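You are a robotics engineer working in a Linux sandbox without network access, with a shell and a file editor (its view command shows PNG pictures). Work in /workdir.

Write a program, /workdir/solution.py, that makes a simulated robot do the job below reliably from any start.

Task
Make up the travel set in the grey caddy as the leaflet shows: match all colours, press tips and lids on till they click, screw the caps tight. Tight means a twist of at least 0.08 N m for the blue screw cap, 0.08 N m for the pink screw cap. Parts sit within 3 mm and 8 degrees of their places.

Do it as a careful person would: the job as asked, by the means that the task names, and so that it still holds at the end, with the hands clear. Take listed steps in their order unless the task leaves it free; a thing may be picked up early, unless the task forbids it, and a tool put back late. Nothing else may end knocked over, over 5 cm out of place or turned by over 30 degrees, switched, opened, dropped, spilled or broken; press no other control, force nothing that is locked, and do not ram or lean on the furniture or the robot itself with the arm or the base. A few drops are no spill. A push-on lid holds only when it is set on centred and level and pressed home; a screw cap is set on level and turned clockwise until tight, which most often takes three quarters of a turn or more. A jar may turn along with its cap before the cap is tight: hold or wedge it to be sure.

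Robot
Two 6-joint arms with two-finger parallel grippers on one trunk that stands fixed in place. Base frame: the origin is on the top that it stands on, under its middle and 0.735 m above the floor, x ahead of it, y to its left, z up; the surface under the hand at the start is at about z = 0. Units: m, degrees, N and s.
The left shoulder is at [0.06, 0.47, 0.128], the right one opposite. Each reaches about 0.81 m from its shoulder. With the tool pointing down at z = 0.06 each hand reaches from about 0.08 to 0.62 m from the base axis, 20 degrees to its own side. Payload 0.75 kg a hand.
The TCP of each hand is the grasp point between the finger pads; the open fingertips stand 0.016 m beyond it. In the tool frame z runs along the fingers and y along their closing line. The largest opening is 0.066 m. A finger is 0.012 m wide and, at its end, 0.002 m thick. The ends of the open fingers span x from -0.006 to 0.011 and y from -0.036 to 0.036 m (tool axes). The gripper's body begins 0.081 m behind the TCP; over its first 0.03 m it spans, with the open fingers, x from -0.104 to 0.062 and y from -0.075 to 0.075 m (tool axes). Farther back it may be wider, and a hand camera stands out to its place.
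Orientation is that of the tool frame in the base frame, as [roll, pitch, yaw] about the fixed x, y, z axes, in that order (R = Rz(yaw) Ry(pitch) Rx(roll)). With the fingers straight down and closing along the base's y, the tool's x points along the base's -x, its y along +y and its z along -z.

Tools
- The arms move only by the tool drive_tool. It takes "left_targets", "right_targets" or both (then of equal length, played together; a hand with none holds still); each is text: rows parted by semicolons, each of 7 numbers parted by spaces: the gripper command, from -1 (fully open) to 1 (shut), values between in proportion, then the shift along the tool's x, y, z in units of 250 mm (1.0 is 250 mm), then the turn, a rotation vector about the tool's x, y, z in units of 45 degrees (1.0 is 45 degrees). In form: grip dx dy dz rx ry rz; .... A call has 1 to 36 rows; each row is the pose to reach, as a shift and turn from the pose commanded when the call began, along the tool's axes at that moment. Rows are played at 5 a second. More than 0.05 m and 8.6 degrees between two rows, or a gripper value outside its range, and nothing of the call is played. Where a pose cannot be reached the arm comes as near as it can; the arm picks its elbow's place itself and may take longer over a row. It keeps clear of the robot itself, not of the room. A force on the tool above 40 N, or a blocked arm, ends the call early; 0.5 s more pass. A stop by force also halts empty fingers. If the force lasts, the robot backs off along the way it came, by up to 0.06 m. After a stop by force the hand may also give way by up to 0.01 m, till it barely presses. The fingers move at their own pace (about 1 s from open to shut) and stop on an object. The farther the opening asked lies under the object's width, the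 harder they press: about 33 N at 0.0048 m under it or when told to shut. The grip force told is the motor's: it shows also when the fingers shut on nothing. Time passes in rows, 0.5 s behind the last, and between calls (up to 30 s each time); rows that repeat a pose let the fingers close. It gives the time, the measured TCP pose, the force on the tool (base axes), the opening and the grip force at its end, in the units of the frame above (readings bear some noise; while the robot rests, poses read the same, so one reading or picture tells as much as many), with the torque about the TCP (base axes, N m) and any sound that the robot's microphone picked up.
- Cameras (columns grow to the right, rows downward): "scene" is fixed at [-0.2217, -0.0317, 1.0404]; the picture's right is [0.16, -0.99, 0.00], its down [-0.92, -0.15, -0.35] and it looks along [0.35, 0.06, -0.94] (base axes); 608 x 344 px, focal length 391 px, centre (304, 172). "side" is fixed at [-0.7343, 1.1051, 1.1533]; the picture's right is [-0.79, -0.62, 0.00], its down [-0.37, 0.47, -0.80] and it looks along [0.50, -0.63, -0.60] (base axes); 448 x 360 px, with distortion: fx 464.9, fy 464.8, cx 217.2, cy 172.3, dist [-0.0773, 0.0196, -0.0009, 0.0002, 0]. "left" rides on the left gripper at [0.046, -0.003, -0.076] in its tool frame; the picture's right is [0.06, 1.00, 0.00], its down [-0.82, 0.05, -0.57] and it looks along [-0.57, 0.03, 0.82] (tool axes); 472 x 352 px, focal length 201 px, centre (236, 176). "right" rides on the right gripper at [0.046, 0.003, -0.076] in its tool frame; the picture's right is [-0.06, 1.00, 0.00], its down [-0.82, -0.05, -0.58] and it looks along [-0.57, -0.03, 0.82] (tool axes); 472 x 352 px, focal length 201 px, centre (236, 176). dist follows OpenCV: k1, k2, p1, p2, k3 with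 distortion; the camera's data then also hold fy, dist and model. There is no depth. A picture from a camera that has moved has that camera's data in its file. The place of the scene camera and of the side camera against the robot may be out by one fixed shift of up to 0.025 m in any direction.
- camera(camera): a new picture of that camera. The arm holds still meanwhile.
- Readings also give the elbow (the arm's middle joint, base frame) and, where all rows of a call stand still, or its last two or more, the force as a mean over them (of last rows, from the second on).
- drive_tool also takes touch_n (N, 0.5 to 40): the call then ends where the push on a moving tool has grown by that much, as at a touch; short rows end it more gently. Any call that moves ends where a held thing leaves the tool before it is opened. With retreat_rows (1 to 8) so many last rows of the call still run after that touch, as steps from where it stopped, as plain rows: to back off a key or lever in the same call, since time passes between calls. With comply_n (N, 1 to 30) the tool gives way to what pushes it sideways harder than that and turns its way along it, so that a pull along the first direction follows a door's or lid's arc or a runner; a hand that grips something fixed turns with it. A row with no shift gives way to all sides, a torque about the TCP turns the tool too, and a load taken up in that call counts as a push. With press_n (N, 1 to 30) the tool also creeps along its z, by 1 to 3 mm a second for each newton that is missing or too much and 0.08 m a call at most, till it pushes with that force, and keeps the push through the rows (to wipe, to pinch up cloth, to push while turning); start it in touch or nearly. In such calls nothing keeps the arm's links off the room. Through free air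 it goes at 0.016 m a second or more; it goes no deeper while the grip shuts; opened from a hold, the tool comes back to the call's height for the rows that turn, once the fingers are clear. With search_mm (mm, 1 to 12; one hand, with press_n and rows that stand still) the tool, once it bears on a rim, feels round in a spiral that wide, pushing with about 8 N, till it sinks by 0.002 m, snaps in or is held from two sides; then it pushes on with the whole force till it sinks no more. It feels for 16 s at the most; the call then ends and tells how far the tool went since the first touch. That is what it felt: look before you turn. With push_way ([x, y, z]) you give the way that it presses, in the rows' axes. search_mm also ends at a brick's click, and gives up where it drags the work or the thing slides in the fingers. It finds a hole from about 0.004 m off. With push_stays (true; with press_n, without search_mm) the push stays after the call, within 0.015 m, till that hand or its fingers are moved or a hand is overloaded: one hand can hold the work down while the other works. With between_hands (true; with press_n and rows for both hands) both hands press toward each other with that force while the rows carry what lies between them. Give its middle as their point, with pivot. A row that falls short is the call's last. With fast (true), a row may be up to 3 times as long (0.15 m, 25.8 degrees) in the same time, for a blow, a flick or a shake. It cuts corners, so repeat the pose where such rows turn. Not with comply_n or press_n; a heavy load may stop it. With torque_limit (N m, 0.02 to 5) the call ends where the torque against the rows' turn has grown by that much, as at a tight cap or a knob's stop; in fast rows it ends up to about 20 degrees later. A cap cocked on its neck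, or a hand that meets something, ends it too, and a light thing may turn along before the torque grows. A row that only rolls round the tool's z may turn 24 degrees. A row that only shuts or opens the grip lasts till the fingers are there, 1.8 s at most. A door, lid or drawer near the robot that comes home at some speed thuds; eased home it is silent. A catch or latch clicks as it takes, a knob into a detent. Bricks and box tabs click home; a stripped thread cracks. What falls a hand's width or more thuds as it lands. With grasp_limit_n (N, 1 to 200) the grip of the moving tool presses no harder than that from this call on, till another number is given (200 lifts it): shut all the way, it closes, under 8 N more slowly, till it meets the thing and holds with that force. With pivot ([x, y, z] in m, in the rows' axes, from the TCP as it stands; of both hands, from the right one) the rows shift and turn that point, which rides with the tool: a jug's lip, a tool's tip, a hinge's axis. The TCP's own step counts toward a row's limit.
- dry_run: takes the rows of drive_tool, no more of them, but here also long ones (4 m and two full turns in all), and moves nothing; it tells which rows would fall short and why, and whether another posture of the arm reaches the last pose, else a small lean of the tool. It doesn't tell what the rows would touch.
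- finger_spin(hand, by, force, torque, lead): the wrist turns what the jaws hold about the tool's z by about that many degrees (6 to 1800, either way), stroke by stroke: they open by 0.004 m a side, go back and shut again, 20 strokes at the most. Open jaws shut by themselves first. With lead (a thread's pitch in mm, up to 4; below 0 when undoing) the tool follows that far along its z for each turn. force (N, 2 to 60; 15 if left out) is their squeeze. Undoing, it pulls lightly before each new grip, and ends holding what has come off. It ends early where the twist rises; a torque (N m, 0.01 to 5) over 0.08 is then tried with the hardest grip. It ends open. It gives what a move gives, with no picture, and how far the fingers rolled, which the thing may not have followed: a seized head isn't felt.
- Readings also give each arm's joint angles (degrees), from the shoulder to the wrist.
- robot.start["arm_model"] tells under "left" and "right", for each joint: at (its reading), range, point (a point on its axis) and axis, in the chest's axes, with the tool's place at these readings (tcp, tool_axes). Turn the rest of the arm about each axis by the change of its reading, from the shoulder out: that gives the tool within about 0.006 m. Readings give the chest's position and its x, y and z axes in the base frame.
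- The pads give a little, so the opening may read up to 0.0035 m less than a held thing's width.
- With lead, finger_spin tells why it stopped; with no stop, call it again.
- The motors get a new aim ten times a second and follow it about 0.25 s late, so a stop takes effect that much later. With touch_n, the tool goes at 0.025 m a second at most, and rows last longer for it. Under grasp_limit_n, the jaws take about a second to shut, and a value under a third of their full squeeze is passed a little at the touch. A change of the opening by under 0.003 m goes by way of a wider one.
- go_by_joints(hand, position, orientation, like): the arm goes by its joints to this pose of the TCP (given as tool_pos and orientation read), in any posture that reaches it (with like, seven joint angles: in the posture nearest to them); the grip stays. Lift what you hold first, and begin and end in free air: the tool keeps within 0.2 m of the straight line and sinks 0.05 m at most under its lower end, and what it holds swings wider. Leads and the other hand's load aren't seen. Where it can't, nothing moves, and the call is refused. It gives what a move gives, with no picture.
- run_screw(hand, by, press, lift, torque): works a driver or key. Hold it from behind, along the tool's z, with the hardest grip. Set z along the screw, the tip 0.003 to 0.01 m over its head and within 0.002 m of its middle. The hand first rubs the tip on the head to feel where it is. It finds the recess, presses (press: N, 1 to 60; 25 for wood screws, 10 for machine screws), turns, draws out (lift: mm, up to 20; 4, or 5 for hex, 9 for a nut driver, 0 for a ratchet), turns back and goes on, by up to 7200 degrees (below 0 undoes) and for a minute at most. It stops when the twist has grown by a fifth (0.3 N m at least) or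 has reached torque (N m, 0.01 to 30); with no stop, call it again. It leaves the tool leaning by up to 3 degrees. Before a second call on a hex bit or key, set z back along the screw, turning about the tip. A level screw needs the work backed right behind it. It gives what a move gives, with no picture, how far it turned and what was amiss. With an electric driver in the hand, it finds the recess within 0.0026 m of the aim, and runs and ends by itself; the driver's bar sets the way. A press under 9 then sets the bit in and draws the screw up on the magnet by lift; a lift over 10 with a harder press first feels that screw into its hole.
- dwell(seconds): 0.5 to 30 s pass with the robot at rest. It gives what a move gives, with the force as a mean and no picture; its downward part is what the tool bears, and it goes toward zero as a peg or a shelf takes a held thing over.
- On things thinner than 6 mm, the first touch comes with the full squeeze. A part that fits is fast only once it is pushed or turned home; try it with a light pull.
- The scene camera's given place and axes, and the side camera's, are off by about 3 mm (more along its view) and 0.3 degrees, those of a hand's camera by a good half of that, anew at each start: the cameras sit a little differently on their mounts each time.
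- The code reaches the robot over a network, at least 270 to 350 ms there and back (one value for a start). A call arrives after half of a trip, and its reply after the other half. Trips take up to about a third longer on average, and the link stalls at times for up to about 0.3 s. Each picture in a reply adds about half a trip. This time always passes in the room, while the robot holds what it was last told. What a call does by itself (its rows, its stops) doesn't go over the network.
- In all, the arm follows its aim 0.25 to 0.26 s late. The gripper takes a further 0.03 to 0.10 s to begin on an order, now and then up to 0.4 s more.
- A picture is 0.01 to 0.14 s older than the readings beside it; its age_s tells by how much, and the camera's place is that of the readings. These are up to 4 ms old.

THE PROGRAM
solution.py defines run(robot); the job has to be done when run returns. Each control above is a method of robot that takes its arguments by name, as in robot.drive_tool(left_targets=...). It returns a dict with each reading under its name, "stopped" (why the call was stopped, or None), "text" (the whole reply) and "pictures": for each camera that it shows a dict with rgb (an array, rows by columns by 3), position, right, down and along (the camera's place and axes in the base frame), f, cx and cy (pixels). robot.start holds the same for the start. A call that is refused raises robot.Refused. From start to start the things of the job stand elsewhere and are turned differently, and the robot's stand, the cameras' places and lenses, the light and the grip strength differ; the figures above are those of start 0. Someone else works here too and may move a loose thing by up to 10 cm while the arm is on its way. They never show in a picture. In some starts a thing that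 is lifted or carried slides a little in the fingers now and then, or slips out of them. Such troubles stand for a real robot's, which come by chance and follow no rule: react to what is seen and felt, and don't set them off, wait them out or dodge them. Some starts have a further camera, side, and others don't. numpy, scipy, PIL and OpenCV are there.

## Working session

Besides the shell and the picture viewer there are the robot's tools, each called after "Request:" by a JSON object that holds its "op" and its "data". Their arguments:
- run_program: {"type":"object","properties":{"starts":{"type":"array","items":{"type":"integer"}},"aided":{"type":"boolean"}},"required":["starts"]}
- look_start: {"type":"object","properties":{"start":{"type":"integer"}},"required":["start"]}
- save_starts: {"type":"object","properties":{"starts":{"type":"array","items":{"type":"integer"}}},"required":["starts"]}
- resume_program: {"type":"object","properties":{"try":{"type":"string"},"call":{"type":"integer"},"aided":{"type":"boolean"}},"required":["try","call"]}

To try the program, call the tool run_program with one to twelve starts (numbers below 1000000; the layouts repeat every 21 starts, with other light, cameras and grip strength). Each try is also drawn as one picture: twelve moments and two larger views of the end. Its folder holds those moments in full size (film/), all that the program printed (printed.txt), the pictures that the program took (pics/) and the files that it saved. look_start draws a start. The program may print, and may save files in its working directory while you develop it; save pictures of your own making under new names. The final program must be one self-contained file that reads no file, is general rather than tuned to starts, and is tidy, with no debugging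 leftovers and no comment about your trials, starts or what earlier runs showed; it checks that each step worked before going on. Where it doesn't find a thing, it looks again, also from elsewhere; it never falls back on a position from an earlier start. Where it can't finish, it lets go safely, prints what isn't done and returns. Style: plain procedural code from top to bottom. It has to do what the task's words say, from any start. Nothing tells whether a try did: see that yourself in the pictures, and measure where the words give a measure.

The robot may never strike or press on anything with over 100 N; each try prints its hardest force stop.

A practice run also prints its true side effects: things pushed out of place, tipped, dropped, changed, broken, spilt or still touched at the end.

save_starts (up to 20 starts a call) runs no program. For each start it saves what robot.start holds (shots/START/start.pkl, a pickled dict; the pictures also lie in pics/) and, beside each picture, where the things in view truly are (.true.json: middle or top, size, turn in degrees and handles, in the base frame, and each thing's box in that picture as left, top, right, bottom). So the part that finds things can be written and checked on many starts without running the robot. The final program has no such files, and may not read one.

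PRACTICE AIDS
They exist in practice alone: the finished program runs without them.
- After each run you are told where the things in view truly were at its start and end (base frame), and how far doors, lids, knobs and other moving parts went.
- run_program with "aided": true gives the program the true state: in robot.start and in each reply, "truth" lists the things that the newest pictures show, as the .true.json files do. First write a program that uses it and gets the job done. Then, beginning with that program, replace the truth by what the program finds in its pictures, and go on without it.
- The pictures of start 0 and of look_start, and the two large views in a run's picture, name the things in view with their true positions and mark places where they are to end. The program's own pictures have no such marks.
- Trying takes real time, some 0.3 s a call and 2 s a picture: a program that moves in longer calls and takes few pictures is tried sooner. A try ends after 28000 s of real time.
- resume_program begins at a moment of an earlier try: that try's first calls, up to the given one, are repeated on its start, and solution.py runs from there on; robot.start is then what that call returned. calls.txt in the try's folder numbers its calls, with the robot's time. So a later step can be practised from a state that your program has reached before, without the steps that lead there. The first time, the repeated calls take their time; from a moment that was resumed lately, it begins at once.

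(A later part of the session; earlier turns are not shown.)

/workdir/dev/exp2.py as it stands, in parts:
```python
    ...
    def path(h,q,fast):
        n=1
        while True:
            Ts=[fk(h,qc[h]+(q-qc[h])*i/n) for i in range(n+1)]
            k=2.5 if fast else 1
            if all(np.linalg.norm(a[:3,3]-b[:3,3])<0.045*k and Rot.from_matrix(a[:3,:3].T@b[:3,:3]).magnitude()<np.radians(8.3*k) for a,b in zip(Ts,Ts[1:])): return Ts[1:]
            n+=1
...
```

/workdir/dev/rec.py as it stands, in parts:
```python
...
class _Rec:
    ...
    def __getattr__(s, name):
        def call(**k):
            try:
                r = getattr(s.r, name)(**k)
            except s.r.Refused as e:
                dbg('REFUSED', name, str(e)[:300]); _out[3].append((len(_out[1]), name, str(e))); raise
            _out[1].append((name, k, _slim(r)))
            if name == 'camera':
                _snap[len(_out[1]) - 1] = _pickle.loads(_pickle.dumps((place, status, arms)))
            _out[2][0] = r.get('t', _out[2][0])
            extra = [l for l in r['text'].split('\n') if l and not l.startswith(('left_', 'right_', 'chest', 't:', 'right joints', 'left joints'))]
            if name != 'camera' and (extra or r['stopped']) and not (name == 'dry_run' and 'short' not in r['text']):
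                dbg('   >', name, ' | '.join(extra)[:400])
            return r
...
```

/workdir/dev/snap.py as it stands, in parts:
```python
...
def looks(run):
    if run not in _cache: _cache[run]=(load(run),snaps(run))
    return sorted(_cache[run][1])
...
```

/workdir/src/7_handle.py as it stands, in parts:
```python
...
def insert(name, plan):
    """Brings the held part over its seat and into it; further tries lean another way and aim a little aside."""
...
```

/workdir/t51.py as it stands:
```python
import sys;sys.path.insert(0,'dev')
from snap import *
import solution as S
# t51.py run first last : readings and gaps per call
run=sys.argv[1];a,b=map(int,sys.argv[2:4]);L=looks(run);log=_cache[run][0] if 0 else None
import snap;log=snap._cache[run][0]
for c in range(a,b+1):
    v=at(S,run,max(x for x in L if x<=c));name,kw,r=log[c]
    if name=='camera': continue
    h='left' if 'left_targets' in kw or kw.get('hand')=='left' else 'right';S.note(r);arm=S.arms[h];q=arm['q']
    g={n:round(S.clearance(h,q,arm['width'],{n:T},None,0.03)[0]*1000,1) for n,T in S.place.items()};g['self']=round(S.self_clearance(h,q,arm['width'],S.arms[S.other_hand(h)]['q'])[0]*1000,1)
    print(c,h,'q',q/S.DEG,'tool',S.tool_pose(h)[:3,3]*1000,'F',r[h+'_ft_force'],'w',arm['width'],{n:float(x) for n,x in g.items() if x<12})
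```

Request:
{"op": "run_program", "data": {"starts": [1,8,9,11,12,13], "aided": true}}

```text
start 1: the program ran to its end; ended at 830 s after 565 calls; force stops 0; side effects: none; picture: runs/022_start1/film.png
truly, at the start (base frame, m): travel caddy middle [0.14, -0.04, 0.014], turned -90.0 degrees; blue dropper bottle middle [0.23, 0.122, 0.041], turned 160.0 degrees; pink dropper bottle middle [-0.036, 0.183, 0.033], turned -28.0 degrees; flat lens case middle [0.023, -0.208, 0.012], turned -138.0 degrees; pocket mirror middle [0.214, -0.271, 0.037], turned -79.0 degrees; lens applicator middle [0.205, 0.175, 0.038], turned -90.0 degrees; blue dropper tip middle [0.168, 0.222, 0.02], turned -150.0 degrees; blue screw cap middle [0.173, 0.102, 0.024], turned 53.0 degrees; pink dropper tip middle [0.05, 0.331, 0.012], turned 135.0 degrees; pink screw cap middle [0.211, 0.254, 0.024], turned -35.0 degrees; white press lid middle [-0.004, -0.35, 0.006], turned 178.0 degrees; green press lid middle [0.237, 0.002, 0.006], turned 152.0 degrees; travel set leaflet middle [0.382, -0.03, 0.133], turned -91.0 degrees; first travel set parts board middle [0.14, 0.175, 0.01], turned -90.0 degrees; second travel set parts board middle [0.149, -0.284, 0.011], turned -79.0 degrees
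truly, at the end (base frame, m): travel caddy middle [0.142, -0.038, 0.014], turned -91.0 degrees; blue dropper bottle middle [0.167, 0.018, 0.041], turned 86.0 degrees; pink dropper bottle middle [0.166, -0.036, 0.041], turned 87.0 degrees; flat lens case middle [0.117, -0.008, 0.031], turned -91.0 degrees; pocket mirror middle [0.167, -0.09, 0.039], turned -90.0 degrees; lens applicator middle [0.117, -0.09, 0.038], turned -56.0 degrees; blue dropper tip middle [0.167, 0.018, 0.079], turned 107.0 degrees; blue screw cap middle [0.167, 0.018, 0.079], turned -29.0 degrees; pink dropper tip middle [0.166, -0.036, 0.079], turned 61.0 degrees; pink screw cap middle [0.166, -0.036, 0.079], turned -82.0 degrees; white press lid middle [0.117, 0.01, 0.037], turned -145.0 degrees; green press lid middle [0.116, -0.026, 0.037], turned 56.0 degrees; second travel set parts board middle [0.149, -0.284, 0.011], turned -79.0 degrees; first travel set parts board middle [0.14, 0.175, 0.01], turned -90.0 degrees; travel set leaflet middle [0.382, -0.03, 0.133], turned -91.0 degrees
blue tip: the blue tip is not where it was
white lid: the white lid cannot go in as it is held
The travel set is made up.

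start 8: the program ran to its end; ended at 964 s after 620 calls; force stops 0; side effects: none; picture: runs/022_start8/film.png
truly, at the start (base frame, m): travel caddy middle [0.165, -0.034, 0.014], turned 78.0 degrees; blue dropper bottle middle [0.042, 0.161, 0.041], turned -6.0 degrees; pink dropper bottle middle [0.094, 0.196, 0.041], turned -93.0 degrees; flat lens case middle [0.213, -0.174, 0.017], turned -19.0 degrees; pocket mirror middle [0.206, -0.245, 0.037], turned -90.0 degrees; lens applicator middle [0.205, 0.175, 0.038], turned -90.0 degrees; blue dropper tip middle [0.006, -0.121, 0.012], turned 175.0 degrees; blue screw cap middle [0.17, 0.307, 0.016], turned 141.0 degrees; pink dropper tip middle [0.189, 0.089, 0.02], turned -78.0 degrees; pink screw cap middle [0.189, 0.395, 0.016], turned -146.0 degrees; white press lid middle [-0.006, -0.192, 0.006], turned 25.0 degrees; green press lid middle [0.101, -0.305, 0.014], turned 57.0 degrees; travel set leaflet middle [0.383, 0.014, 0.133], turned -86.0 degrees; first travel set parts board middle [0.14, 0.175, 0.01], turned -90.0 degrees; second travel set parts board middle [0.14, -0.245, 0.011], turned -90.0 degrees
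truly, at the end (base frame, m): travel caddy middle [0.165, -0.041, 0.014], turned 79.0 degrees; blue dropper bottle middle [0.131, -0.091, 0.041], turned -11.0 degrees; pink dropper bottle middle [0.141, -0.038, 0.041], turned -11.0 degrees; flat lens case middle [0.185, -0.074, 0.031], turned 79.0 degrees; pocket mirror middle [0.15, 0.015, 0.039], turned 78.0 degrees; lens applicator middle [0.199, 0.006, 0.038], turned -33.0 degrees; blue dropper tip middle [0.131, -0.09, 0.079], turned 49.0 degrees; blue screw cap middle [0.131, -0.09, 0.079], turned -125.0 degrees; pink dropper tip middle [0.141, -0.038, 0.079], turned 13.0 degrees; pink screw cap middle [0.141, -0.038, 0.079], turned 23.0 degrees; white press lid middle [0.181, -0.092, 0.037], turned 170.0 degrees; green press lid middle [0.188, -0.056, 0.037], turned -125.0 degrees; second travel set parts board middle [0.14, -0.245, 0.011], turned -90.0 degrees; first travel set parts board middle [0.14, 0.175, 0.01], turned -90.0 degrees; travel set leaflet middle [0.383, 0.014, 0.133], turned -86.0 degrees
blue tip: the blue tip is not where it was
mirror: the mirror does not go in
The travel set is made up.

start 9: the program ran to its end; ended at 785 s after 517 calls; force stops 0; side effects: none; picture: runs/022_start9/film.png
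truly, at the start (base frame, m): travel caddy middle [0.148, 0.012, 0.014], turned -108.0 degrees; blue dropper bottle middle [-0.036, -0.107, 0.033], turned -125.0 degrees; pink dropper bottle middle [0.045, 0.296, 0.041], turned 64.0 degrees; flat lens case middle [0.022, -0.211, 0.014], turned 133.0 degrees; pocket mirror middle [0.206, -0.195, 0.037], turned -90.0 degrees; lens applicator middle [0.205, 0.225, 0.038], turned -90.0 degrees; blue dropper tip middle [0.015, 0.211, 0.006], turned -104.0 degrees; blue screw cap middle [0.105, 0.359, 0.016], turned 102.0 degrees; pink dropper tip middle [-0.022, 0.241, 0.012], turned 33.0 degrees; pink screw cap middle [0.159, 0.371, 0.016], turned -24.0 degrees; white press lid middle [0.095, -0.124, 0.014], turned 36.0 degrees; green press lid middle [0.186, -0.27, 0.014], turned -118.0 degrees; first travel set parts board middle [0.14, 0.225, 0.01], turned -90.0 degrees
truly, at the end (base frame, m): travel caddy middle [0.15, 0.014, 0.014], turned -118.0 degrees; blue dropper bottle middle [0.197, 0.052, 0.041], turned -29.0 degrees; pink dropper bottle middle [0.172, 0.005, 0.041], turned -120.0 degrees; flat lens case middle [0.14, 0.051, 0.031], turned -118.0 degrees; pocket mirror middle [0.148, -0.045, 0.039], turned -117.0 degrees; lens applicator middle [0.104, -0.02, 0.038], turned 35.0 degrees; blue dropper tip middle [0.197, 0.052, 0.079], turned 117.0 degrees; blue screw cap middle [0.197, 0.052, 0.079], turned -141.0 degrees; pink dropper tip middle [0.172, 0.005, 0.079], turned 116.0 degrees; pink screw cap middle [0.172, 0.005, 0.079], turned 44.0 degrees; white press lid middle [0.149, 0.067, 0.037], turned 89.0 degrees; green press lid middle [0.132, 0.035, 0.037], turned 119.0 degrees; first travel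 set parts board middle [0.139, 0.226, 0.01], turned -90.0 degrees; second travel set parts board middle [0.139, -0.195, 0.011], turned -90.0 degrees; travel set leaflet middle [0.389, 0.007, 0.133], turned -83.0 degrees
The travel set is made up.

start 11: the program ran to its end; ended at 807 s after 542 calls; force stops 0; side effects: none; picture: runs/022_start11/film.png
truly, at the start (base frame, m): travel caddy middle [0.127, -0.051, 0.014], turned -95.0 degrees; blue dropper bottle middle [0.223, 0.102, 0.041], turned -163.0 degrees; pink dropper bottle middle [-0.038, 0.123, 0.033], turned -176.0 degrees; flat lens case middle [0.019, -0.192, 0.014], turned 152.0 degrees; pocket mirror middle [0.206, -0.245, 0.037], turned -90.0 degrees; lens applicator middle [0.205, 0.175, 0.038], turned -90.0 degrees; blue dropper tip middle [0.216, 0.141, 0.02], turned 103.0 degrees; blue screw cap middle [0.156, 0.224, 0.024], turned -152.0 degrees; pink dropper tip middle [0.082, 0.293, 0.012], turned 120.0 degrees; pink screw cap middle [0.247, 0.329, 0.016], turned 116.0 degrees; white press lid middle [0.148, -0.299, 0.014], turned 68.0 degrees; green press lid middle [-0.054, -0.232, 0.006], turned -80.0 degrees; travel set leaflet middle [0.364, 0.018, 0.133], turned -91.0 degrees; first travel set parts board middle [0.14, 0.175, 0.01], turned -90.0 degrees; second travel set parts board middle [0.14, -0.245, 0.011], turned -90.0 degrees
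truly, at the end (base frame, m): travel caddy middle [0.128, -0.05, 0.014], turned -95.0 degrees; blue dropper bottle middle [0.156, 0.004, 0.041], turned -96.0 degrees; pink dropper bottle middle [0.152, -0.05, 0.041], turned -97.0 degrees; flat lens case middle [0.105, -0.019, 0.031], turned -95.0 degrees; pocket mirror middle [0.149, -0.104, 0.039], turned -94.0 degrees; lens applicator middle [0.099, -0.1, 0.038], turned -119.0 degrees; blue dropper tip middle [0.156, 0.004, 0.079], turned -150.0 degrees; blue screw cap middle [0.156, 0.004, 0.079], turned 86.0 degrees; pink dropper tip middle [0.152, -0.05, 0.079], turned -108.0 degrees; pink screw cap middle [0.152, -0.05, 0.079], turned -123.0 degrees; white press lid middle [0.106, -0.001, 0.037], turned -77.0 degrees; green press lid middle [0.103, -0.037, 0.037], turned 38.0 degrees; second travel set parts board middle [0.14, -0.245, 0.011], turned -90.0 degrees; first travel set parts board middle [0.139, 0.176, 0.01], turned -90.0 degrees; travel set leaflet middle [0.364, 0.018, 0.133], turned -91.0 degrees
The travel set is made up.

start 12: the program ran to its end; ended at 827 s after 546 calls; force stops 0; side effects: none; picture: runs/022_start12/film.png
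truly, at the start (base frame, m): travel caddy middle [0.15, -0.043, 0.014], turned -90.0 degrees; blue dropper bottle middle [0.009, 0.324, 0.033], turned -158.0 degrees; pink dropper bottle middle [0.142, 0.056, 0.034], turned -90.0 degrees; flat lens case middle [0.04, -0.144, 0.012], turned -3.0 degrees; pocket mirror middle [0.206, -0.245, 0.037], turned -90.0 degrees; lens applicator middle [0.181, 0.174, 0.038], turned -88.0 degrees; blue dropper tip middle [0.241, 0.178, 0.006], turned 71.0 degrees; blue screw cap middle [0.107, 0.324, 0.016], turned -38.0 degrees; pink dropper tip middle [0.247, -0.061, 0.012], turned 89.0 degrees; pink screw cap middle [0.147, 0.256, 0.024], turned -54.0 degrees; white press lid middle [0.225, -0.32, 0.014], turned -59.0 degrees; green press lid middle [0.393, -0.322, 0.006], turned -156.0 degrees; travel set leaflet middle [0.383, -0.023, 0.133], turned -89.0 degrees; first travel set parts board middle [0.116, 0.172, 0.01], turned -88.0 degrees; second travel set parts board middle [0.14, -0.245, 0.011], turned -90.0 degrees
truly, at the end (base frame, m): travel caddy middle [0.15, -0.038, 0.014], turned -90.0 degrees; blue dropper bottle middle [0.173, 0.018, 0.041], turned 90.0 degrees; pink dropper bottle middle [0.174, -0.036, 0.041], turned 177.0 degrees; flat lens case middle [0.124, -0.01, 0.031], turned -90.0 degrees; pocket mirror middle [0.175, -0.091, 0.039], turned -89.0 degrees; lens applicator middle [0.125, -0.091, 0.038], turned 8.0 degrees; blue dropper tip middle [0.173, 0.018, 0.079], turned -11.0 degrees; blue screw cap middle [0.173, 0.018, 0.079], turned -137.0 degrees; pink dropper tip middle [0.174, -0.036, 0.079], turned -104.0 degrees; pink screw cap middle [0.174, -0.036, 0.079], turned 41.0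 degrees; white press lid middle [0.124, 0.008, 0.037], turned -104.0 degrees; green press lid middle [0.124, -0.028, 0.037], turned -74.0 degrees; second travel set parts board middle [0.138, -0.245, 0.011], turned -91.0 degrees; first travel set parts board middle [0.115, 0.173, 0.01], turned -88.0 degrees; travel set leaflet middle [0.383, -0.023, 0.133], turned -89.0 degrees
blue tip: the left arm was stopped: stopped in row 6 (left hand): the held thing left the tool; the commanded pose is now the measured one
case: the case is not where it was
The travel set is made up.

start 13: the program ran to its end; ended at 2205 s after 1218 calls; force stops 2, the hardest at 46 N; side effects: none; picture: runs/022_start13/film.png
truly, at the start (base frame, m): travel caddy middle [0.137, 0.0, 0.014], turned -85.0 degrees; blue dropper bottle middle [0.271, 0.225, 0.031], turned -177.0 degrees; pink dropper bottle middle [0.132, 0.367, 0.033], turned -63.0 degrees; flat lens case middle [0.072, -0.289, 0.017], turned 38.0 degrees; pocket mirror middle [0.214, -0.212, 0.037], turned -89.0 degrees; lens applicator middle [0.205, 0.225, 0.038], turned -90.0 degrees; blue dropper tip middle [0.007, 0.252, 0.006], turned -99.0 degrees; blue screw cap middle [0.055, 0.202, 0.024], turned 24.0 degrees; pink dropper tip middle [0.169, 0.192, 0.02], turned -87.0 degrees; pink screw cap middle [0.121, 0.141, 0.024], turned 36.0 degrees; white press lid middle [0.242, -0.055, 0.006], turned -93.0 degrees; green press lid middle [0.238, 0.066, 0.006], turned 164.0 degrees; travel set leaflet middle [0.374, 0.036, 0.133], turned -90.0 degrees; first travel set parts board middle [0.14, 0.225, 0.01], turned -90.0 degrees
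truly, at the end (base frame, m): travel caddy middle [0.14, 0.004, 0.014], turned -86.0 degrees; blue dropper bottle middle [0.161, 0.061, 0.041], turned 4.0 degrees; pink dropper bottle middle [0.122, 0.108, 0.031], turned -169.0 degrees; flat lens case middle [0.112, 0.03, 0.031], turned -86.0 degrees; pocket mirror middle [0.169, -0.047, 0.039], turned -86.0 degrees; lens applicator middle [0.12, -0.05, 0.038], turned -64.0 degrees; blue dropper tip middle [0.161, 0.061, 0.079], turned -49.0 degrees; blue screw cap middle [0.161, 0.061, 0.079], turned -179.0 degrees; pink dropper tip middle [0.132, 0.073, 0.042], turned 15.0 degrees; pink screw cap middle [0.133, 0.068, 0.043], turned 32.0 degrees; white press lid middle [0.111, 0.048, 0.037], turned 96.0 degrees; green press lid middle [0.113, 0.012, 0.037], turned 26.0 degrees; first travel set parts board middle [0.139, 0.226, 0.01], turned -90.0 degrees; second travel set parts board middle [0.148, -0.213, 0.011], turned -89.0 degrees; travel set leaflet middle [0.374, 0.036, 0.133], turned -90.0 degrees
pink cap: the pink cap does not go in
pink cap: the pink cap is not to be seen
pink cap: the pink cap is not to be seen
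pink cap: the pink cap is not to be seen
pink cap: the pink cap is not to be seen
pink cap: the pink cap is not to be seen
pink bottle: there is no free way for the left arm
pink bottle: the pink bottle is not to be seen
pink bottle: there is no free way for the left arm
pink cap: the pink cap is not to be seen
pink cap: the pink cap is not to be seen
pink cap: the pink cap is not to be seen
Not done: pink bottle, pink cap
```

```bash
cd /workdir && grep "TROUBLE\|SLID\|EARLY\|MOVED\|pop\|thud\|crack\|REFUSED\|stop\|CHECKPOINT\|TRUTH" runs/022_start13/dbg.txt | cut -c1-210 | head -70
```

```text
[48 68] CHECKPOINT survey call 48
[48 68] PLAN blue bottle cost=4.38 hand=left slant=-0.84 spin=1.57 opening=0.04 release=0.04 turn=0.00 stop=[340.0 360.0 0.0 0.0] (0 34 4 26) from [274.4 224.1 31.5] 47.52
[70 120]   TRUTH blue bottle loose in caddy [-342.1 231.7] (0.00 0.07) yaw 175.00 tilt 0
[99 162]   TRUTH blue bottle done in caddy [-56.5 24.0] (0.01 0.07) yaw 92.00 tilt 0
[127 202]   TRUTH pink bottle done in caddy [-2.3 24.2] (0.01 0.07) yaw 90.00 tilt 0
[127 202] CHECKPOINT blue bottle call 127
[151 243]   TRUTH blue tip done in caddy [-55.5 23.9] (0.07 0.09) yaw 36.00 tilt 0
[178 284]   TRUTH pink tip done in caddy [-2.3 24.2] (0.07 0.09) yaw -76.00 tilt 0
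[178 284] CHECKPOINT blue tip call 178
[214 337]   TRUTH blue cap started in caddy [-55.5 23.9] (0.07 0.10) yaw -92.00 tilt 0
[271 430]   TRUTH blue cap done in caddy [-55.5 23.9] (0.06 0.09) yaw 264.00 tilt 0
[284 449]   SLID 0.79 59.61 [0.5 -0.0 -2.7 0.0 -0.2 0.0]
[339 522] TROUBLE pink cap the pink cap does not go in
[343 530]    > drive_tool stops so far: 1, the hardest at 43 N | stopped in row 4 (left hand): the force on the tool passed its limit at 43 N (the readings are from after the stop); the commanded pose is now th
[343 530]   while putting back: the left arm was stopped: stopped in row 4 (left hand): the force on the tool passed its limit at 43 N (the readings are from after the stop); the commanded pose is now the measu
[344 531]    > drive_tool stops so far: 1, the hardest at 43 N
[345 532]    > go_by_joints stops so far: 1, the hardest at 43 N
[346 534]    > drive_tool stops so far: 1, the hardest at 43 N
[348 536]    > drive_tool stops so far: 2, the hardest at 46 N | stopped in row 4 (left hand): the force on the tool passed its limit at 46 N (the readings are from after the stop); the commanded pose is now th
[348 536]   while putting back: the left arm was stopped: stopped in row 4 (left hand): the force on the tool passed its limit at 46 N (the readings are from after the stop); the commanded pose is now the measu
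[349 538]    > drive_tool stops so far: 2, the hardest at 46 N
[350 540]    > drive_tool stops so far: 2, the hardest at 46 N
[351 541]    > go_by_joints stops so far: 2, the hardest at 46 N
[352 542]    > drive_tool stops so far: 2, the hardest at 46 N
[353 543]    > drive_tool stops so far: 2, the hardest at 46 N
[355 546]    > drive_tool stops so far: 2, the hardest at 46 N
[356 547]    > drive_tool stops so far: 2, the hardest at 46 N
[358 552]    > drive_tool stops so far: 2, the hardest at 46 N
[359 553]    > drive_tool stops so far: 2, the hardest at 46 N
[361 558]    > drive_tool stops so far: 2, the hardest at 46 N
[362 559]    > drive_tool stops so far: 2, the hardest at 46 N
[364 564]    > drive_tool stops so far: 2, the hardest at 46 N
[365 565]    > drive_tool stops so far: 2, the hardest at 46 N
[367 568]    > drive_tool stops so far: 2, the hardest at 46 N
[368 569]    > drive_tool stops so far: 2, the hardest at 46 N
[370 572]    > drive_tool stops so far: 2, the hardest at 46 N
[371 573]    > drive_tool stops so far: 2, the hardest at 46 N
[373 580]    > drive_tool stops so far: 2, the hardest at 46 N
[374 581]    > drive_tool stops so far: 2, the hardest at 46 N
[376 585]    > drive_tool stops so far: 2, the hardest at 46 N
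[377 586]    > drive_tool stops so far: 2, the hardest at 46 N
[379 590]    > drive_tool stops so far: 2, the hardest at 46 N
[380 591]    > go_by_joints stops so far: 2, the hardest at 46 N
[381 596]    > drive_tool stops so far: 2, the hardest at 46 N
[382 597]    > drive_tool stops so far: 2, the hardest at 46 N
[384 604]    > drive_tool stops so far: 2, the hardest at 46 N
[385 606]    > drive_tool stops so far: 2, the hardest at 46 N
[386 607]    > drive_tool stops so far: 2, the hardest at 46 N
[388 610]    > drive_tool stops so far: 2, the hardest at 46 N
[389 611]    > drive_tool stops so far: 2, the hardest at 46 N
[391 614]    > drive_tool stops so far: 2, the hardest at 46 N
[392 617]    > drive_tool stops so far: 2, the hardest at 46 N
[393 618]    > drive_tool stops so far: 2, the hardest at 46 N
[395 621]    > drive_tool stops so far: 2, the hardest at 46 N
[396 626]    > drive_tool stops so far: 2, the hardest at 46 N
[397 627]    > drive_tool stops so far: 2, the hardest at 46 N
[399 631]    > drive_tool stops so far: 2, the hardest at 46 N
[400 632]    > drive_tool stops so far: 2, the hardest at 46 N
[402 637]    > drive_tool stops so far: 2, the hardest at 46 N
[403 639]    > drive_tool stops so far: 2, the hardest at 46 N
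[404 640]    > drive_tool stops so far: 2, the hardest at 46 N
[406 646]    > drive_tool stops so far: 2, the hardest at 46 N
[407 647]    > drive_tool stops so far: 2, the hardest at 46 N
[409 652]    > drive_tool stops so far: 2, the hardest at 46 N
[410 653]    > drive_tool stops so far: 2, the hardest at 46 N
[412 657]    > drive_tool stops so far: 2, the hardest at 46 N
[413 658]    > drive_tool stops so far: 2, the hardest at 46 N
[415 665]    > drive_tool stops so far: 2, the hardest at 46 N
[416 666]    > drive_tool stops so far: 2, the hardest at 46 N
[418 672]    > drive_tool stops so far: 2, the hardest at 46 N
```

View /workdir/runs/022_start13/film.png

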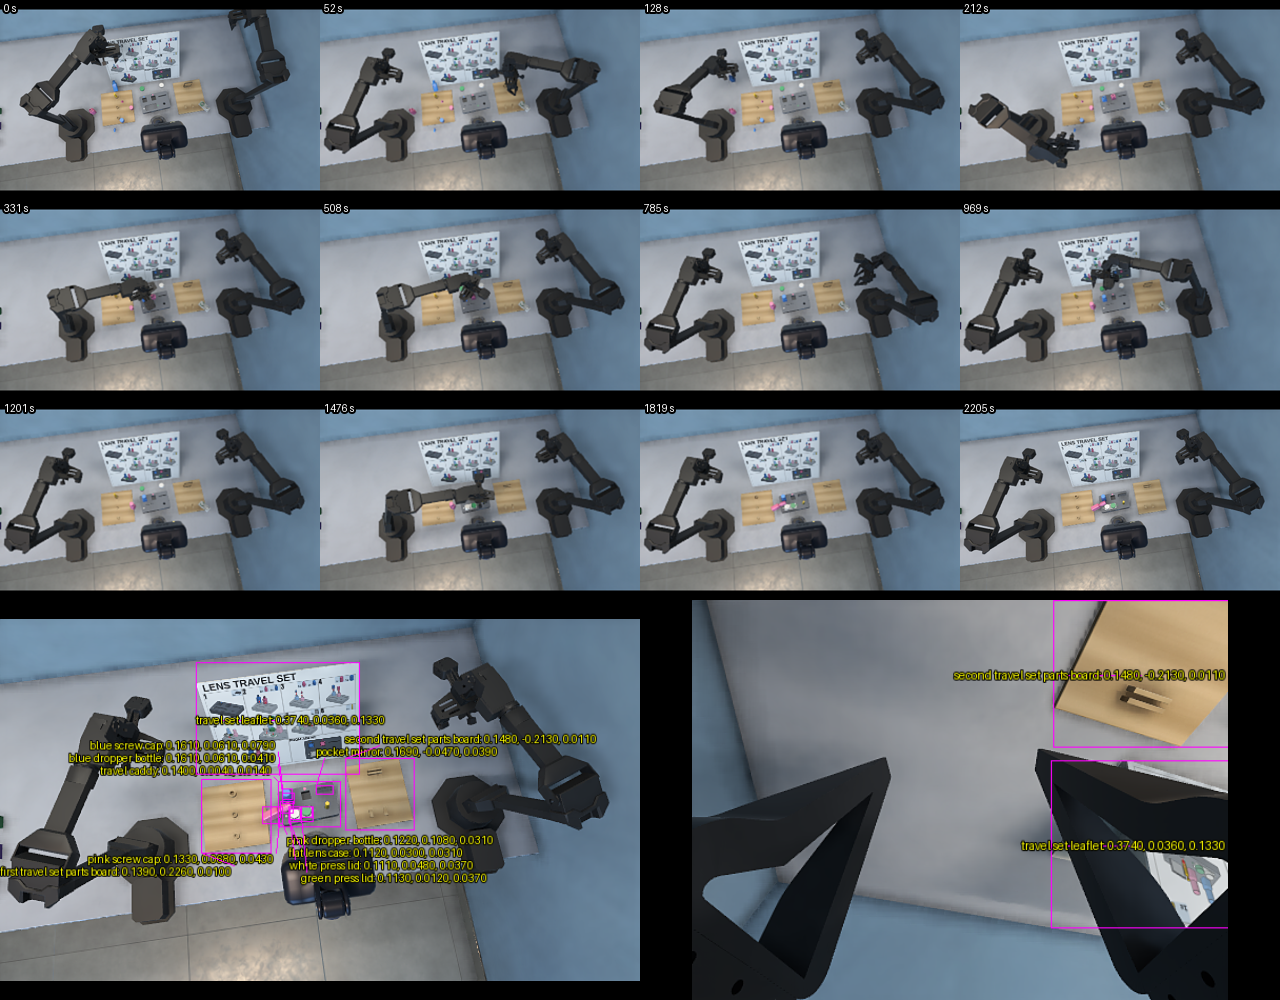

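```bash
cd /workdir && sed -i "s/'t:', 'right joints'/'t:', 'stops so far', 'right joints'/" dev/rec.py && awk -F'[][ ]' '$2>=271 && $2<=342' runs/022_start13/dbg.txt | grep -v "trim\|caddy False\|host" | cut -c1-170 | head -90
```

```text
[271 430]   in seat blue cap 0.58 37.63 free 53.75 [-2.0 1.1 0.5 6.6 12.6 2.8] [0.2 -0.3 -1.1 -0.0 0.4 0.0]
[271 430]   tight True -0.00
[271 430]   TRUTH blue cap done in caddy [-55.5 23.9] (0.06 0.09) yaw 264.00 tilt 0
[271 430] ==  pink cap loose
[271 430] PLAN pink cap cost=0.01 hand=left slant=0.00 spin=0.00 opening=0.04 release=0.03 turn=2.36 (0 21 8 23) from [123.9 140.5 23.5] 0.70
[273 434]   review pink cap 0.97 53.02 [0.5 -0.0 0.8]
[273 434]   review applicator 0.77 35.50 [0.7 -0.1 -0.8]
[275 436]   loose pink cap 0.96 60.26 [-0.3 -0.2 -0.8 0.2 -0.6 -0.0] tilt 0.10
[277 438]   loose pink cap 0.94 124.74 [-0.1 0.1 0.2 0.1 0.1 -0.0] tilt 0.20
[279 441]   loose pink cap 0.91 190.33 [-0.0 0.0 -0.3 -0.1 0.2 0.0] tilt 0.37
[280 443]   gripped 21.10
[280 443]   hold [0.1 -0.0 -1.3 0.0 0.5 0.3]
[281 443]   held pink cap 0.82 63.01 [0.2 0.2 0.0 -0.0 0.0 0.0]
[284 449]   held pink cap 0.51 39.12 [1.0 0.2 0.1 0.0 0.0 0.0]
[284 449]   SLID 0.79 59.61 [0.5 -0.0 -2.7 0.0 -0.2 0.0]
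[284 449]   way [-0.2 1.0 0.0] [0.2 -1.0 -0.0]
[292 459]   held pink cap 0.65 48.98 [0.0 0.1 -0.0 -0.0 0.1 0.0]
[296 464]   hover [1.4 0.6 4.9 0.2 5.0 0.0]
[297 466]   dip [2.3 0.0 -1.2 -0.1 5.2 -0.1] 2.20
[298 468]   dip [2.1 0.0 -1.4 -0.1 5.2 -0.1] 3.30
[299 470]   slide [-0.8 -0.1 -1.3 -0.1 5.1 -0.1] 0.80
[300 472]   straight [-0.7 0.2 -0.9 -0.2 0.5 0.2] 1.60
[301 473]   sink [-3.0 0.6 -1.0 -0.1 1.2 0.2] 11.00
[306 479]   held pink cap 0.65 49.07 [-0.1 0.1 -0.0 -0.0 0.0 0.0]
[312 486]   held pink cap 0.53 40.45 [-0.1 0.0 0.0 -0.0 0.0 0.0]
[317 492]   held pink cap 0.66 49.63 [-0.0 0.0 -0.0 -0.0 0.0 0.0]
[317 492]   caddy True 0.59 175.34 [-0.1 -0.0 0.7 0.0 -0.1 -0.0]
[323 499]   held pink cap 0.59 44.69 [-0.0 0.1 -0.0 -0.0 0.0 0.0]
[328 505]   held pink cap 0.59 44.80 [0.0 0.1 -0.0 -0.0 0.0 -0.0]
[332 511]   hover [1.2 1.1 4.3 0.2 4.9 -0.0]
[333 512]   dip [0.9 1.3 -1.0 -0.0 5.2 -0.1] 1.30
[334 514]   dip [0.7 1.6 -2.7 -0.0 5.2 -0.1] 1.80
[335 516]   dip [0.9 1.3 -3.1 -0.1 5.4 -0.1] 2.40
[336 517]   slide [0.2 1.5 -4.3 0.2 4.9 0.3] 0.50
[337 519]   straight [-3.0 1.5 -3.5 -0.3 0.9 0.2] -2.20
[338 521]   sink [-3.4 1.4 -4.6 -0.2 0.8 0.2] 1.40
[339 522] TROUBLE pink cap the pink cap does not go in
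[342 528]   held pink cap 0.49 37.05 [0.3 0.1 0.1 0.0 -0.0 0.0]
[342 528]   review applicator 0.00 0.00 [0.0 0.0 0.0]
```

```bash
cd /workdir && export OMP_NUM_THREADS=1 && cat t57.py | head -30; python - <<'E'
import sys;sys.path.insert(0,'dev')
from snap import *
print([c for c in looks('022_start13') if 270<c<345])
E
```

```text
import sys;sys.path.insert(0,'dev')
from snap import *
import solution as S
S.dbg=lambda *a:0
# t57.py name run:call ... : raw and overlay crops
name=sys.argv[1];ims=[]
for a in sys.argv[2:]:
    run,c=a.split(':');run='019_start'+run if len(run)<3 else run;v=at(S,run,int(c))
    for d in (0,1):
        im=patch_of(S,v,name,S.place[name],250,draw=d);cv2.putText(im,a[-7:],(4,16),0,0.5,(0,255,255),2);ims.append(im)
sheet(ims,6)
[271, 273, 275, 277, 279, 281, 284, 292, 306, 312, 317, 323, 328, 342]
```

```bash
cd /workdir && export OMP_NUM_THREADS=1 && awk -F'[][ ]' '$2>=281 && $2<=342' runs/022_start13/dbg.txt | grep  "trim\|caddy \|host" | cut -c1-120 | head -70; python t57.py "pink bottle" 022_start13:284 022_start13:292 022_start13:306 022_start13:312 022_start13:317 022_start13:323 022_start13:328 022_start13:342; python t51.py 022_start13 285 343 | cut -c1-150
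```

```text
[284 449]   caddy False 0.73 235.67 [0.5 -0.7 0.4 -0.2 -0.2 0.1]
[284 449]   host pink bottle 0.67 24.93 [-0.0 0.2 -0.0 -0.4 -0.1 0.2]
[284 449]     trim [-0.1 -0.4 -13.4] [-0.7 -0.3 0.5]
[285 451]     trim [-0.7 0.1 -1.7] [-0.1 0.1 -0.0]
[286 452]     trim [-0.7 -0.3 1.6] [0.0 0.1 -0.0]
[287 454]     trim [0.1 -1.6 0.5] [-0.3 -0.0 -0.1]
[292 459]   caddy False 0.68 203.74 [-0.4 0.1 0.6 -0.2 -0.2 -0.0]
[292 459]   host pink bottle 1.00 24.67 [-0.1 0.2 0.0 -0.5 -0.1 0.2]
[292 459]     trim [-1.3 -0.4 -0.9] [0.0 0.2 -0.2]
[293 461]     trim [0.1 0.3 1.3] [-0.1 -0.1 0.2]
[294 462]     trim [0.3 -0.6 1.4] [-0.3 -0.1 -0.0]
[295 463]     trim [-0.3 -0.7 1.0] [-0.3 0.1 0.1]
[306 479]   caddy False 0.65 189.43 [0.1 -0.1 0.9 0.1 -0.3 -0.1]
[306 479]   host pink bottle 0.42 11.08 [0.2 -0.2 0.0 0.7 0.6 0.0]
[307 481]     trim [-0.8 -4.7 8.9] [1.4 -2.2 -0.2]
[308 482]     trim [-0.1 -1.2 0.3] [0.2 0.1 0.1]
[312 486]   caddy False 0.66 199.79 [0.0 -0.0 0.6 0.1 -0.3 -0.1]
[312 486]   host pink bottle 0.30 9.84 [0.2 -0.1 0.0 0.2 0.5 0.1]
[317 492]   caddy False 0.60 176.84 [-0.0 -0.0 0.7 0.0 -0.1 0.1]
[317 492]   caddy True 0.59 175.34 [-0.1 -0.0 0.7 0.0 -0.1 -0.0]
[317 492]   host pink bottle 0.45 12.10 [0.5 -0.3 0.0 0.8 1.2 0.2]
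[318 494]     trim [-2.4 -4.6 9.1] [0.5 -1.8 0.2]
[319 495]     trim [0.3 0.7 1.0] [-0.1 -0.2 -0.2]
[323 499]   caddy False 0.61 183.14 [-0.0 -0.0 0.4 -0.0 -0.2 -0.1]
[323 499]   host pink bottle 0.18 6.83 [0.3 -0.1 0.0 0.2 0.9 0.2]
[328 505]   caddy False 0.67 188.92 [0.0 0.3 0.3 -0.0 -0.0 0.1]
[328 505]   host pink bottle 0.47 11.02 [0.3 0.2 0.0 -0.3 0.8 0.1]
[328 505]     trim [1.2 0.7 -0.1] [-0.6 0.0 0.1]
[329 507]     trim [1.1 0.1 1.1] [-0.2 -0.2 0.3]
[330 508]     trim [1.0 -0.1 0.9] [-0.2 -0.2 0.0]
[331 510]     trim [1.0 -0.2 0.8] [-0.2 -0.2 0.0]
285 left q [ 77.22  19.91  80.66   0.65  74.19 -54.65] tool [164.18   4.97 131.01] F [1.2, -0.7, 1.5] w 0.021 {'pink cap': -0.9}
286 left q [ 77.17  19.92  81.3    0.75  73.49 -54.72] tool [164.16   5.43 127.72] F [0.5, -4.2, 0.1] w 0.021 {'pink cap': -0.9}
287 left q [ 77.23  19.87  81.13   0.74  74.06 -54.58] tool [163.47   6.51 128.8 ] F [0.6, 1.1, -1.6] w 0.021 {'pink cap': -0.9}
288 left q [ 77.25  19.89  81.08   0.9   73.76 -54.88] tool [163.07   5.11 129.01] F [-0.7, 1.8, 0.0] w 0.021 {'pink cap': -0.9}
289 left q [ 77.26  20.19  81.87   0.65  72.56 -54.32] tool [163.93   4.81 122.62] F [-0.1, -0.3, 1.4] w 0.021 {'pink cap': -0.9}
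290 left q [ 77.27  20.42  82.65   0.97  71.39 -55.  ] tool [162.91   4.22 116.93] F [0.0, -0.3, 1.7] w 0.021 {'pink cap': -0.9}
291 left q [ 77.18  20.49  83.16   0.92  70.94 -54.69] tool [163.59   5.28 113.73] F [0.1, -0.6, 1.1] w 0.021 {'pink cap': -0.9, 'pink tip': 10.3}
293 left q [ 77.22  20.8   83.18   0.98  70.84 -54.98] tool [163.08   5.02 111.11] F [-0.1, 1.1, 0.4] w 0.021 {'pink cap': -0.9, 'pink tip': 8.5}
294 left q [ 77.22  20.78  83.21   1.    71.04 -54.8 ] tool [162.88   5.82 111.  ] F [0.7, -1.6, -0.3] w 0.021 {'pink cap': -0.9, 'pink tip': 7.8}
295 left q [ 77.24  20.7   83.26   0.8   70.97 -54.82] tool [163.38   5.91 111.42] F [2.0, -4.4, -0.4] w 0.021 {'pink cap': -0.9, 'pink tip': 8.4}
296 left q [ 77.21  20.56  83.3    1.13  70.84 -54.83] tool [162.59   5.4  112.42] F [1.2, -3.5, -0.1] w 0.021 {'pink cap': -0.9, 'pink tip': 8.9}
297 left q [ 77.25  20.57  84.51   0.88  69.42 -54.82] tool [162.84   6.51 106.26] F [1.4, -2.2, 2.2] w 0.021 {'pink cap': -0.9, 'pink tip': 5.5}
298 left q [ 77.28  20.57  84.57   0.81  69.3  -54.77] tool [162.84   6.31 106.07] F [0.6, 0.7, 3.3] w 0.021 {'pink cap': -0.9, 'pink tip': 5.6}
299 left q [ 77.27  21.2   83.55   0.79  69.82 -54.77] tool [163.64   3.49 106.12] F [-1.6, 4.4, 0.8] w 0.021 {'pink cap': -0.9, 'pink tip': 8.0}
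300 left q [ 77.35  24.66  77.71   0.7   76.78 -54.35] tool [163.81   1.11 106.61] F [-0.3, 4.3, 1.6] w 0.021 {'pink cap': -0.9, 'pink tip': 8.6}
301 left q [ 77.34  24.57  77.87   0.82  76.   -54.38] tool [163.91  -0.89 106.54] F [0.0, -2.8, 11.0] w 0.021 {'pink cap': -0.9, 'pink tip': 7.8}
302 left q [ 77.29  24.56  77.56   0.76  77.11 -54.42] tool [164.02   1.58 108.2 ] F [-0.4, 0.4, -3.0] w 0.021 {'pink cap': -0.9, 'pink tip': 8.8}
303 left q [ 75.92  20.85  80.83   3.53  73.63 -56.68] tool [165.68   3.99 122.77] F [1.1, -5.3, 1.4] w 0.021 {'pink cap': -0.9}
304 left q [ 75.94  20.76  81.96   3.43  72.42 -56.69] tool [165.65   5.08 117.7 ] F [-0.4, -1.7, 3.0] w 0.021 {'pink cap': -0.9}
305 left q [ 75.83  20.65  82.25   3.65  72.   -56.88] tool [165.96   5.   117.22] F [0.2, -1.0, 7.1] w 0.021 {'pink cap': -0.9}
307 left q [ 75.75  20.58  81.59   3.9   73.29 -56.99] tool [165.39   6.24 120.97] F [-0.6, -0.7, -1.9] w 0.021 {'pink cap': -1.0}
308 left q [ 77.17  21.32  78.67   1.2   76.02 -55.15] tool [163.4    2.07 129.55] F [-1.3, 5.1, -1.5] w 0.021 {'pink cap': -1.0}
309 left q [ 77.2   21.9   78.95   1.39  74.9  -55.07] tool [163.07  -0.63 123.54] F [0.9, -0.3, 1.2] w 0.021 {'pink cap': -1.0}
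310 left q [ 77.21  21.96  79.69   1.37  74.23 -55.08] tool [162.85   0.45 119.15] F [0.5, -0.9, 1.0] w 0.021 {'pink cap': -1.0}
311 left q [ 77.16  22.11  79.68   1.35  74.24 -55.14] tool [163.35   0.56 118.04] F [-0.9, 3.3, 6.6] w 0.021 {'pink cap': -1.0}
313 left q [ 77.17  22.06  79.57   1.1   74.93 -55.08] tool [163.66   2.55 118.82] F [-0.5, 0.6, -2.4] w 0.021 {'pink cap': -1.0}
314 left q [ 75.48  21.82  79.77   3.87  74.92 -57.72] tool [168.21   4.23 120.06] F [1.1, -5.3, -0.3] w 0.021 {'pink cap': -1.0}
315 left q [ 75.48  21.82  79.94   3.84  74.71 -57.23] tool [168.3    4.35 119.16] F [0.6, -1.1, 0.2] w 0.021 {'pink cap': -1.0}
316 left q [ 75.53  21.67  80.53   3.96  73.87 -57.53] tool [167.59   3.99 117.49] F [0.0, 2.7, 9.5] w 0.021 {'pink cap': -1.0}
318 left q [ 75.48  21.72  79.84   4.08  74.91 -57.57] tool [167.41   4.33 120.56] F [0.0, 0.5, -2.2] w 0.021 {'pink cap': -1.0}
319 left q [ 76.79  22.4   77.13   2.21  77.01 -55.34] tool [163.95  -1.31 128.64] F [0.1, 3.8, -0.7] w 0.021 {'pink cap': -1.0}
320 left q [ 76.99  22.5   78.13   2.03  75.81 -55.63] tool [162.8   -1.21 122.66] F [0.4, -0.2, 1.2] w 0.021 {'pink cap': -1.0}
321 left q [ 76.98  22.62  78.81   1.72  74.94 -55.09] tool [163.88  -0.84 118.18] F [-0.2, -1.1, 2.3] w 0.021 {'pink cap': -1.0}
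322 left q [ 76.74  22.4   79.25   2.08  74.3  -55.92] tool [164.79  -0.92 117.9 ] F [0.0, 0.8, 10.7] w 0.021 {'pink cap': -1.0}
324 left q [ 76.72  22.3   79.24   1.97  74.61 -55.92] tool [165.09   0.17 118.7 ] F [-0.3, 1.4, -1.3] w 0.021 {'pink cap': -1.0}
325 left q [ 75.11  22.09  79.39   4.18  75.32 -57.86] tool [170.23   4.35 119.82] F [1.3, -4.4, -0.1] w 0.021 {'pink cap': -1.0}
326 left q [ 75.11  21.86  80.3    4.52  74.58 -58.1 ] tool [168.82   5.61 117.14] F [0.9, -3.9, 0.9] w 0.021 {'pink cap': -1.0}
327 left q [ 75.11  21.87  81.23   4.57  73.5  -58.18] tool [168.5    6.2  112.36] F [-1.5, -0.4, 1.6] w 0.021 {'pink cap': -1.0, 'pink tip': 8.2}
329 left q [ 74.93  21.56  81.99   4.91  72.78 -58.69] tool [168.71   7.25 111.08] F [0.4, -5.0, 0.9] w 0.021 {'pink cap': -1.0, 'pink tip': 8.2}
330 left q [ 74.92  21.51  82.04   4.89  72.76 -58.39] tool [168.81   7.44 111.29] F [-0.3, -5.0, -1.3] w 0.021 {'pink cap': -1.0, 'pink tip': 8.4}
331 left q [ 74.92  21.48  82.06   4.89  72.77 -58.4 ] tool [168.81   7.54 111.39] F [-0.5, -3.3, -0.6] w 0.021 {'pink cap': -1.0, 'pink tip': 8.4}
332 left q [ 74.91  21.46  82.06   4.89  72.79 -58.4 ] tool [168.81   7.64 111.59] F [-0.5, -3.1, -1.0] w 0.021 {'pink cap': -1.0, 'pink tip': 8.5}
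333 left q [ 74.98  21.43  83.19   4.88  71.26 -58.51] tool [168.38   7.64 106.23] F [-1.8, -2.7, 1.3] w 0.021 {'pink cap': -1.0, 'pink tip': 6.1}
334 left q [ 75.02  21.52  83.38   4.88  70.97 -58.49] tool [168.07   7.57 104.54] F [-0.6, -1.3, 1.8] w 0.021 {'pink cap': -1.0, 'pink tip': 5.4}
335 left q [ 74.97  21.42  83.61   4.93  70.7  -58.57] tool [168.37   7.78 104.15] F [-0.6, -1.5, 2.4] w 0.021 {'pink cap': -1.0, 'pink tip': 5.5}
336 left q [ 75.04  21.99  82.92   4.9   71.38 -58.09] tool [168.07   6.88 102.99] F [-0.6, 4.4, 0.5] w 0.021 {'pink cap': -1.0, 'pink tip': 4.7}
337 left q [ 76.44  24.83  77.99   2.17  76.45 -55.81] tool [166.27   1.91 103.76] F [-1.7, 1.7, -2.2] w 0.021 {'pink cap': -1.0, 'pink tip': 6.0}
338 left q [ 76.47  25.08  77.82   2.15  76.52 -55.78] tool [166.26   1.42 102.64] F [-0.9, -2.6, 1.4] w 0.021 {'pink cap': -1.0, 'pink tip': 5.6}
339 left q [ 76.42  24.55  77.21   2.08  77.56 -55.57] tool [166.7    2.1  110.05] F [-0.6, -0.9, -2.8] w 0.021 {'pink cap': -1.0, 'pink tip': 8.6}
340 left q [ 76.39  23.47  73.1    1.74  82.84 -55.57] tool [167.94   2.57 140.14] F [0.3, -1.2, -2.3] w 0.021 {'pink cap': -1.0}
341 left q [ 78.58  -1.72 109.9    0.27  72.9   95.95] tool [126.93 140.13 132.54] F [0.6, -4.7, -0.5] w 0.021 {'pink cap': -1.0}
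343 left q [ 78.62   0.72 116.31   0.23  60.83  96.37] tool [127.8  134.81  87.73] F [-1.0, 1.7, 2.8] w 0.0219 {'pink cap': -0.6}
```

View /workdir/v/a.png

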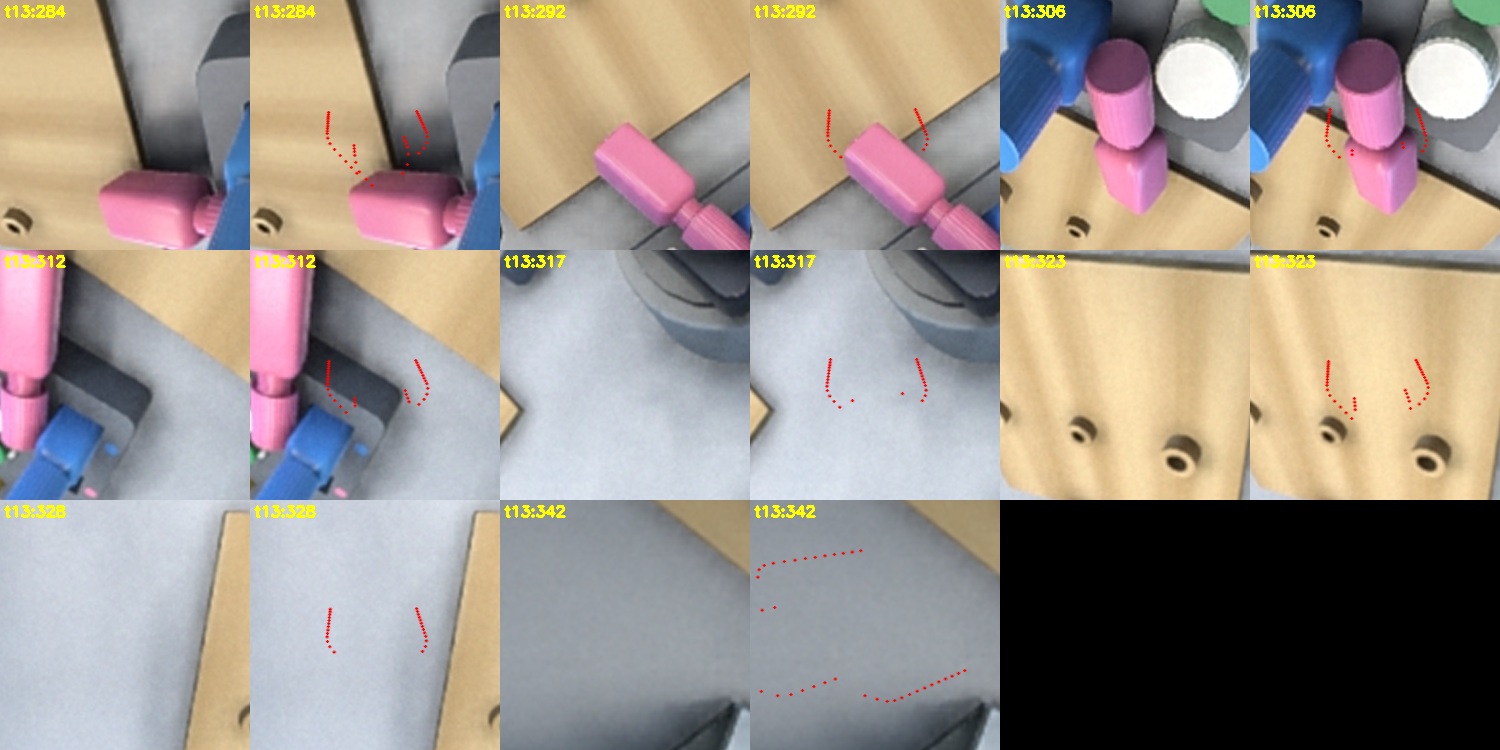

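```bash
cd /workdir && grep -n "def load" -A14 dev/off.py; ls runs/022_start13/pics | sed -n '1,6p;200,204p'; ls runs/022_start13/pics | wc -l
```

```text
3:def load(run):
4-    run=run if run.startswith('runs') else 'runs/'+run
5-    log,ref=pickle.load(open(run+'/log.pkl','rb'))
6-    files=sorted(f for f in glob.glob(run+'/pics/*.png') if not f.split('/')[-1].startswith('000'))
7-    k=0
8-    for name,kw,r in log[1:]:
9-        if name=='camera':
10-            r['pictures'][kw['camera']]['rgb']=cv2.imread(files[k])[...,::-1].copy();r['file']=files[k];k+=1
11-    return log
12-NAMES={'travel caddy':'caddy','flat lens case':'case','pocket mirror':'mirror','lens applicator':'applicator','travel set leaflet':'leaflet','first travel set parts board':'left board','second travel set parts board':'right board'}
13-def short(n): return NAMES.get(n) or n.split()[0]+' '+n.split()[-1]
14-def truths(log,upto=None):
15-    d={}
16-    for e in log[:upto]:
17-        for t in e[2].get('truth') or []: d[short(t['name'])]=t
000_left.json
000_left.png
000_right.json
000_right.png
000_scene.json
000_scene.png
1214_right.png
1217_right.json
1217_right.png
121_left.json
121_left.png
690
```

```bash
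cd /workdir && export OMP_NUM_THREADS=1 && python - <<'E'
s=open('dev/off.py').read()
s=s.replace("files=sorted(f for f in glob.glob(run+'/pics/*.png') if not f.split('/')[-1].startswith('000'))","files=sorted((f for f in glob.glob(run+'/pics/*.png') if not f.split('/')[-1].startswith('000')),key=lambda f:int(f.split('/')[-1].split('_')[0]))")
open('dev/off.py','w').write(s)
E
python t57.py "pink bottle" 022_start13:284 022_start13:292 022_start13:306 022_start13:312 022_start13:317 022_start13:323 022_start13:328 022_start13:342; python t57.py "pink cap" 022_start13:281 >/dev/null; python t57.py "pink bottle" 022_start13:284 022_start13:292 022_start13:306 022_start13:312 022_start13:317 022_start13:323 022_start13:328 022_start13:342
```

```text
(no output)
```

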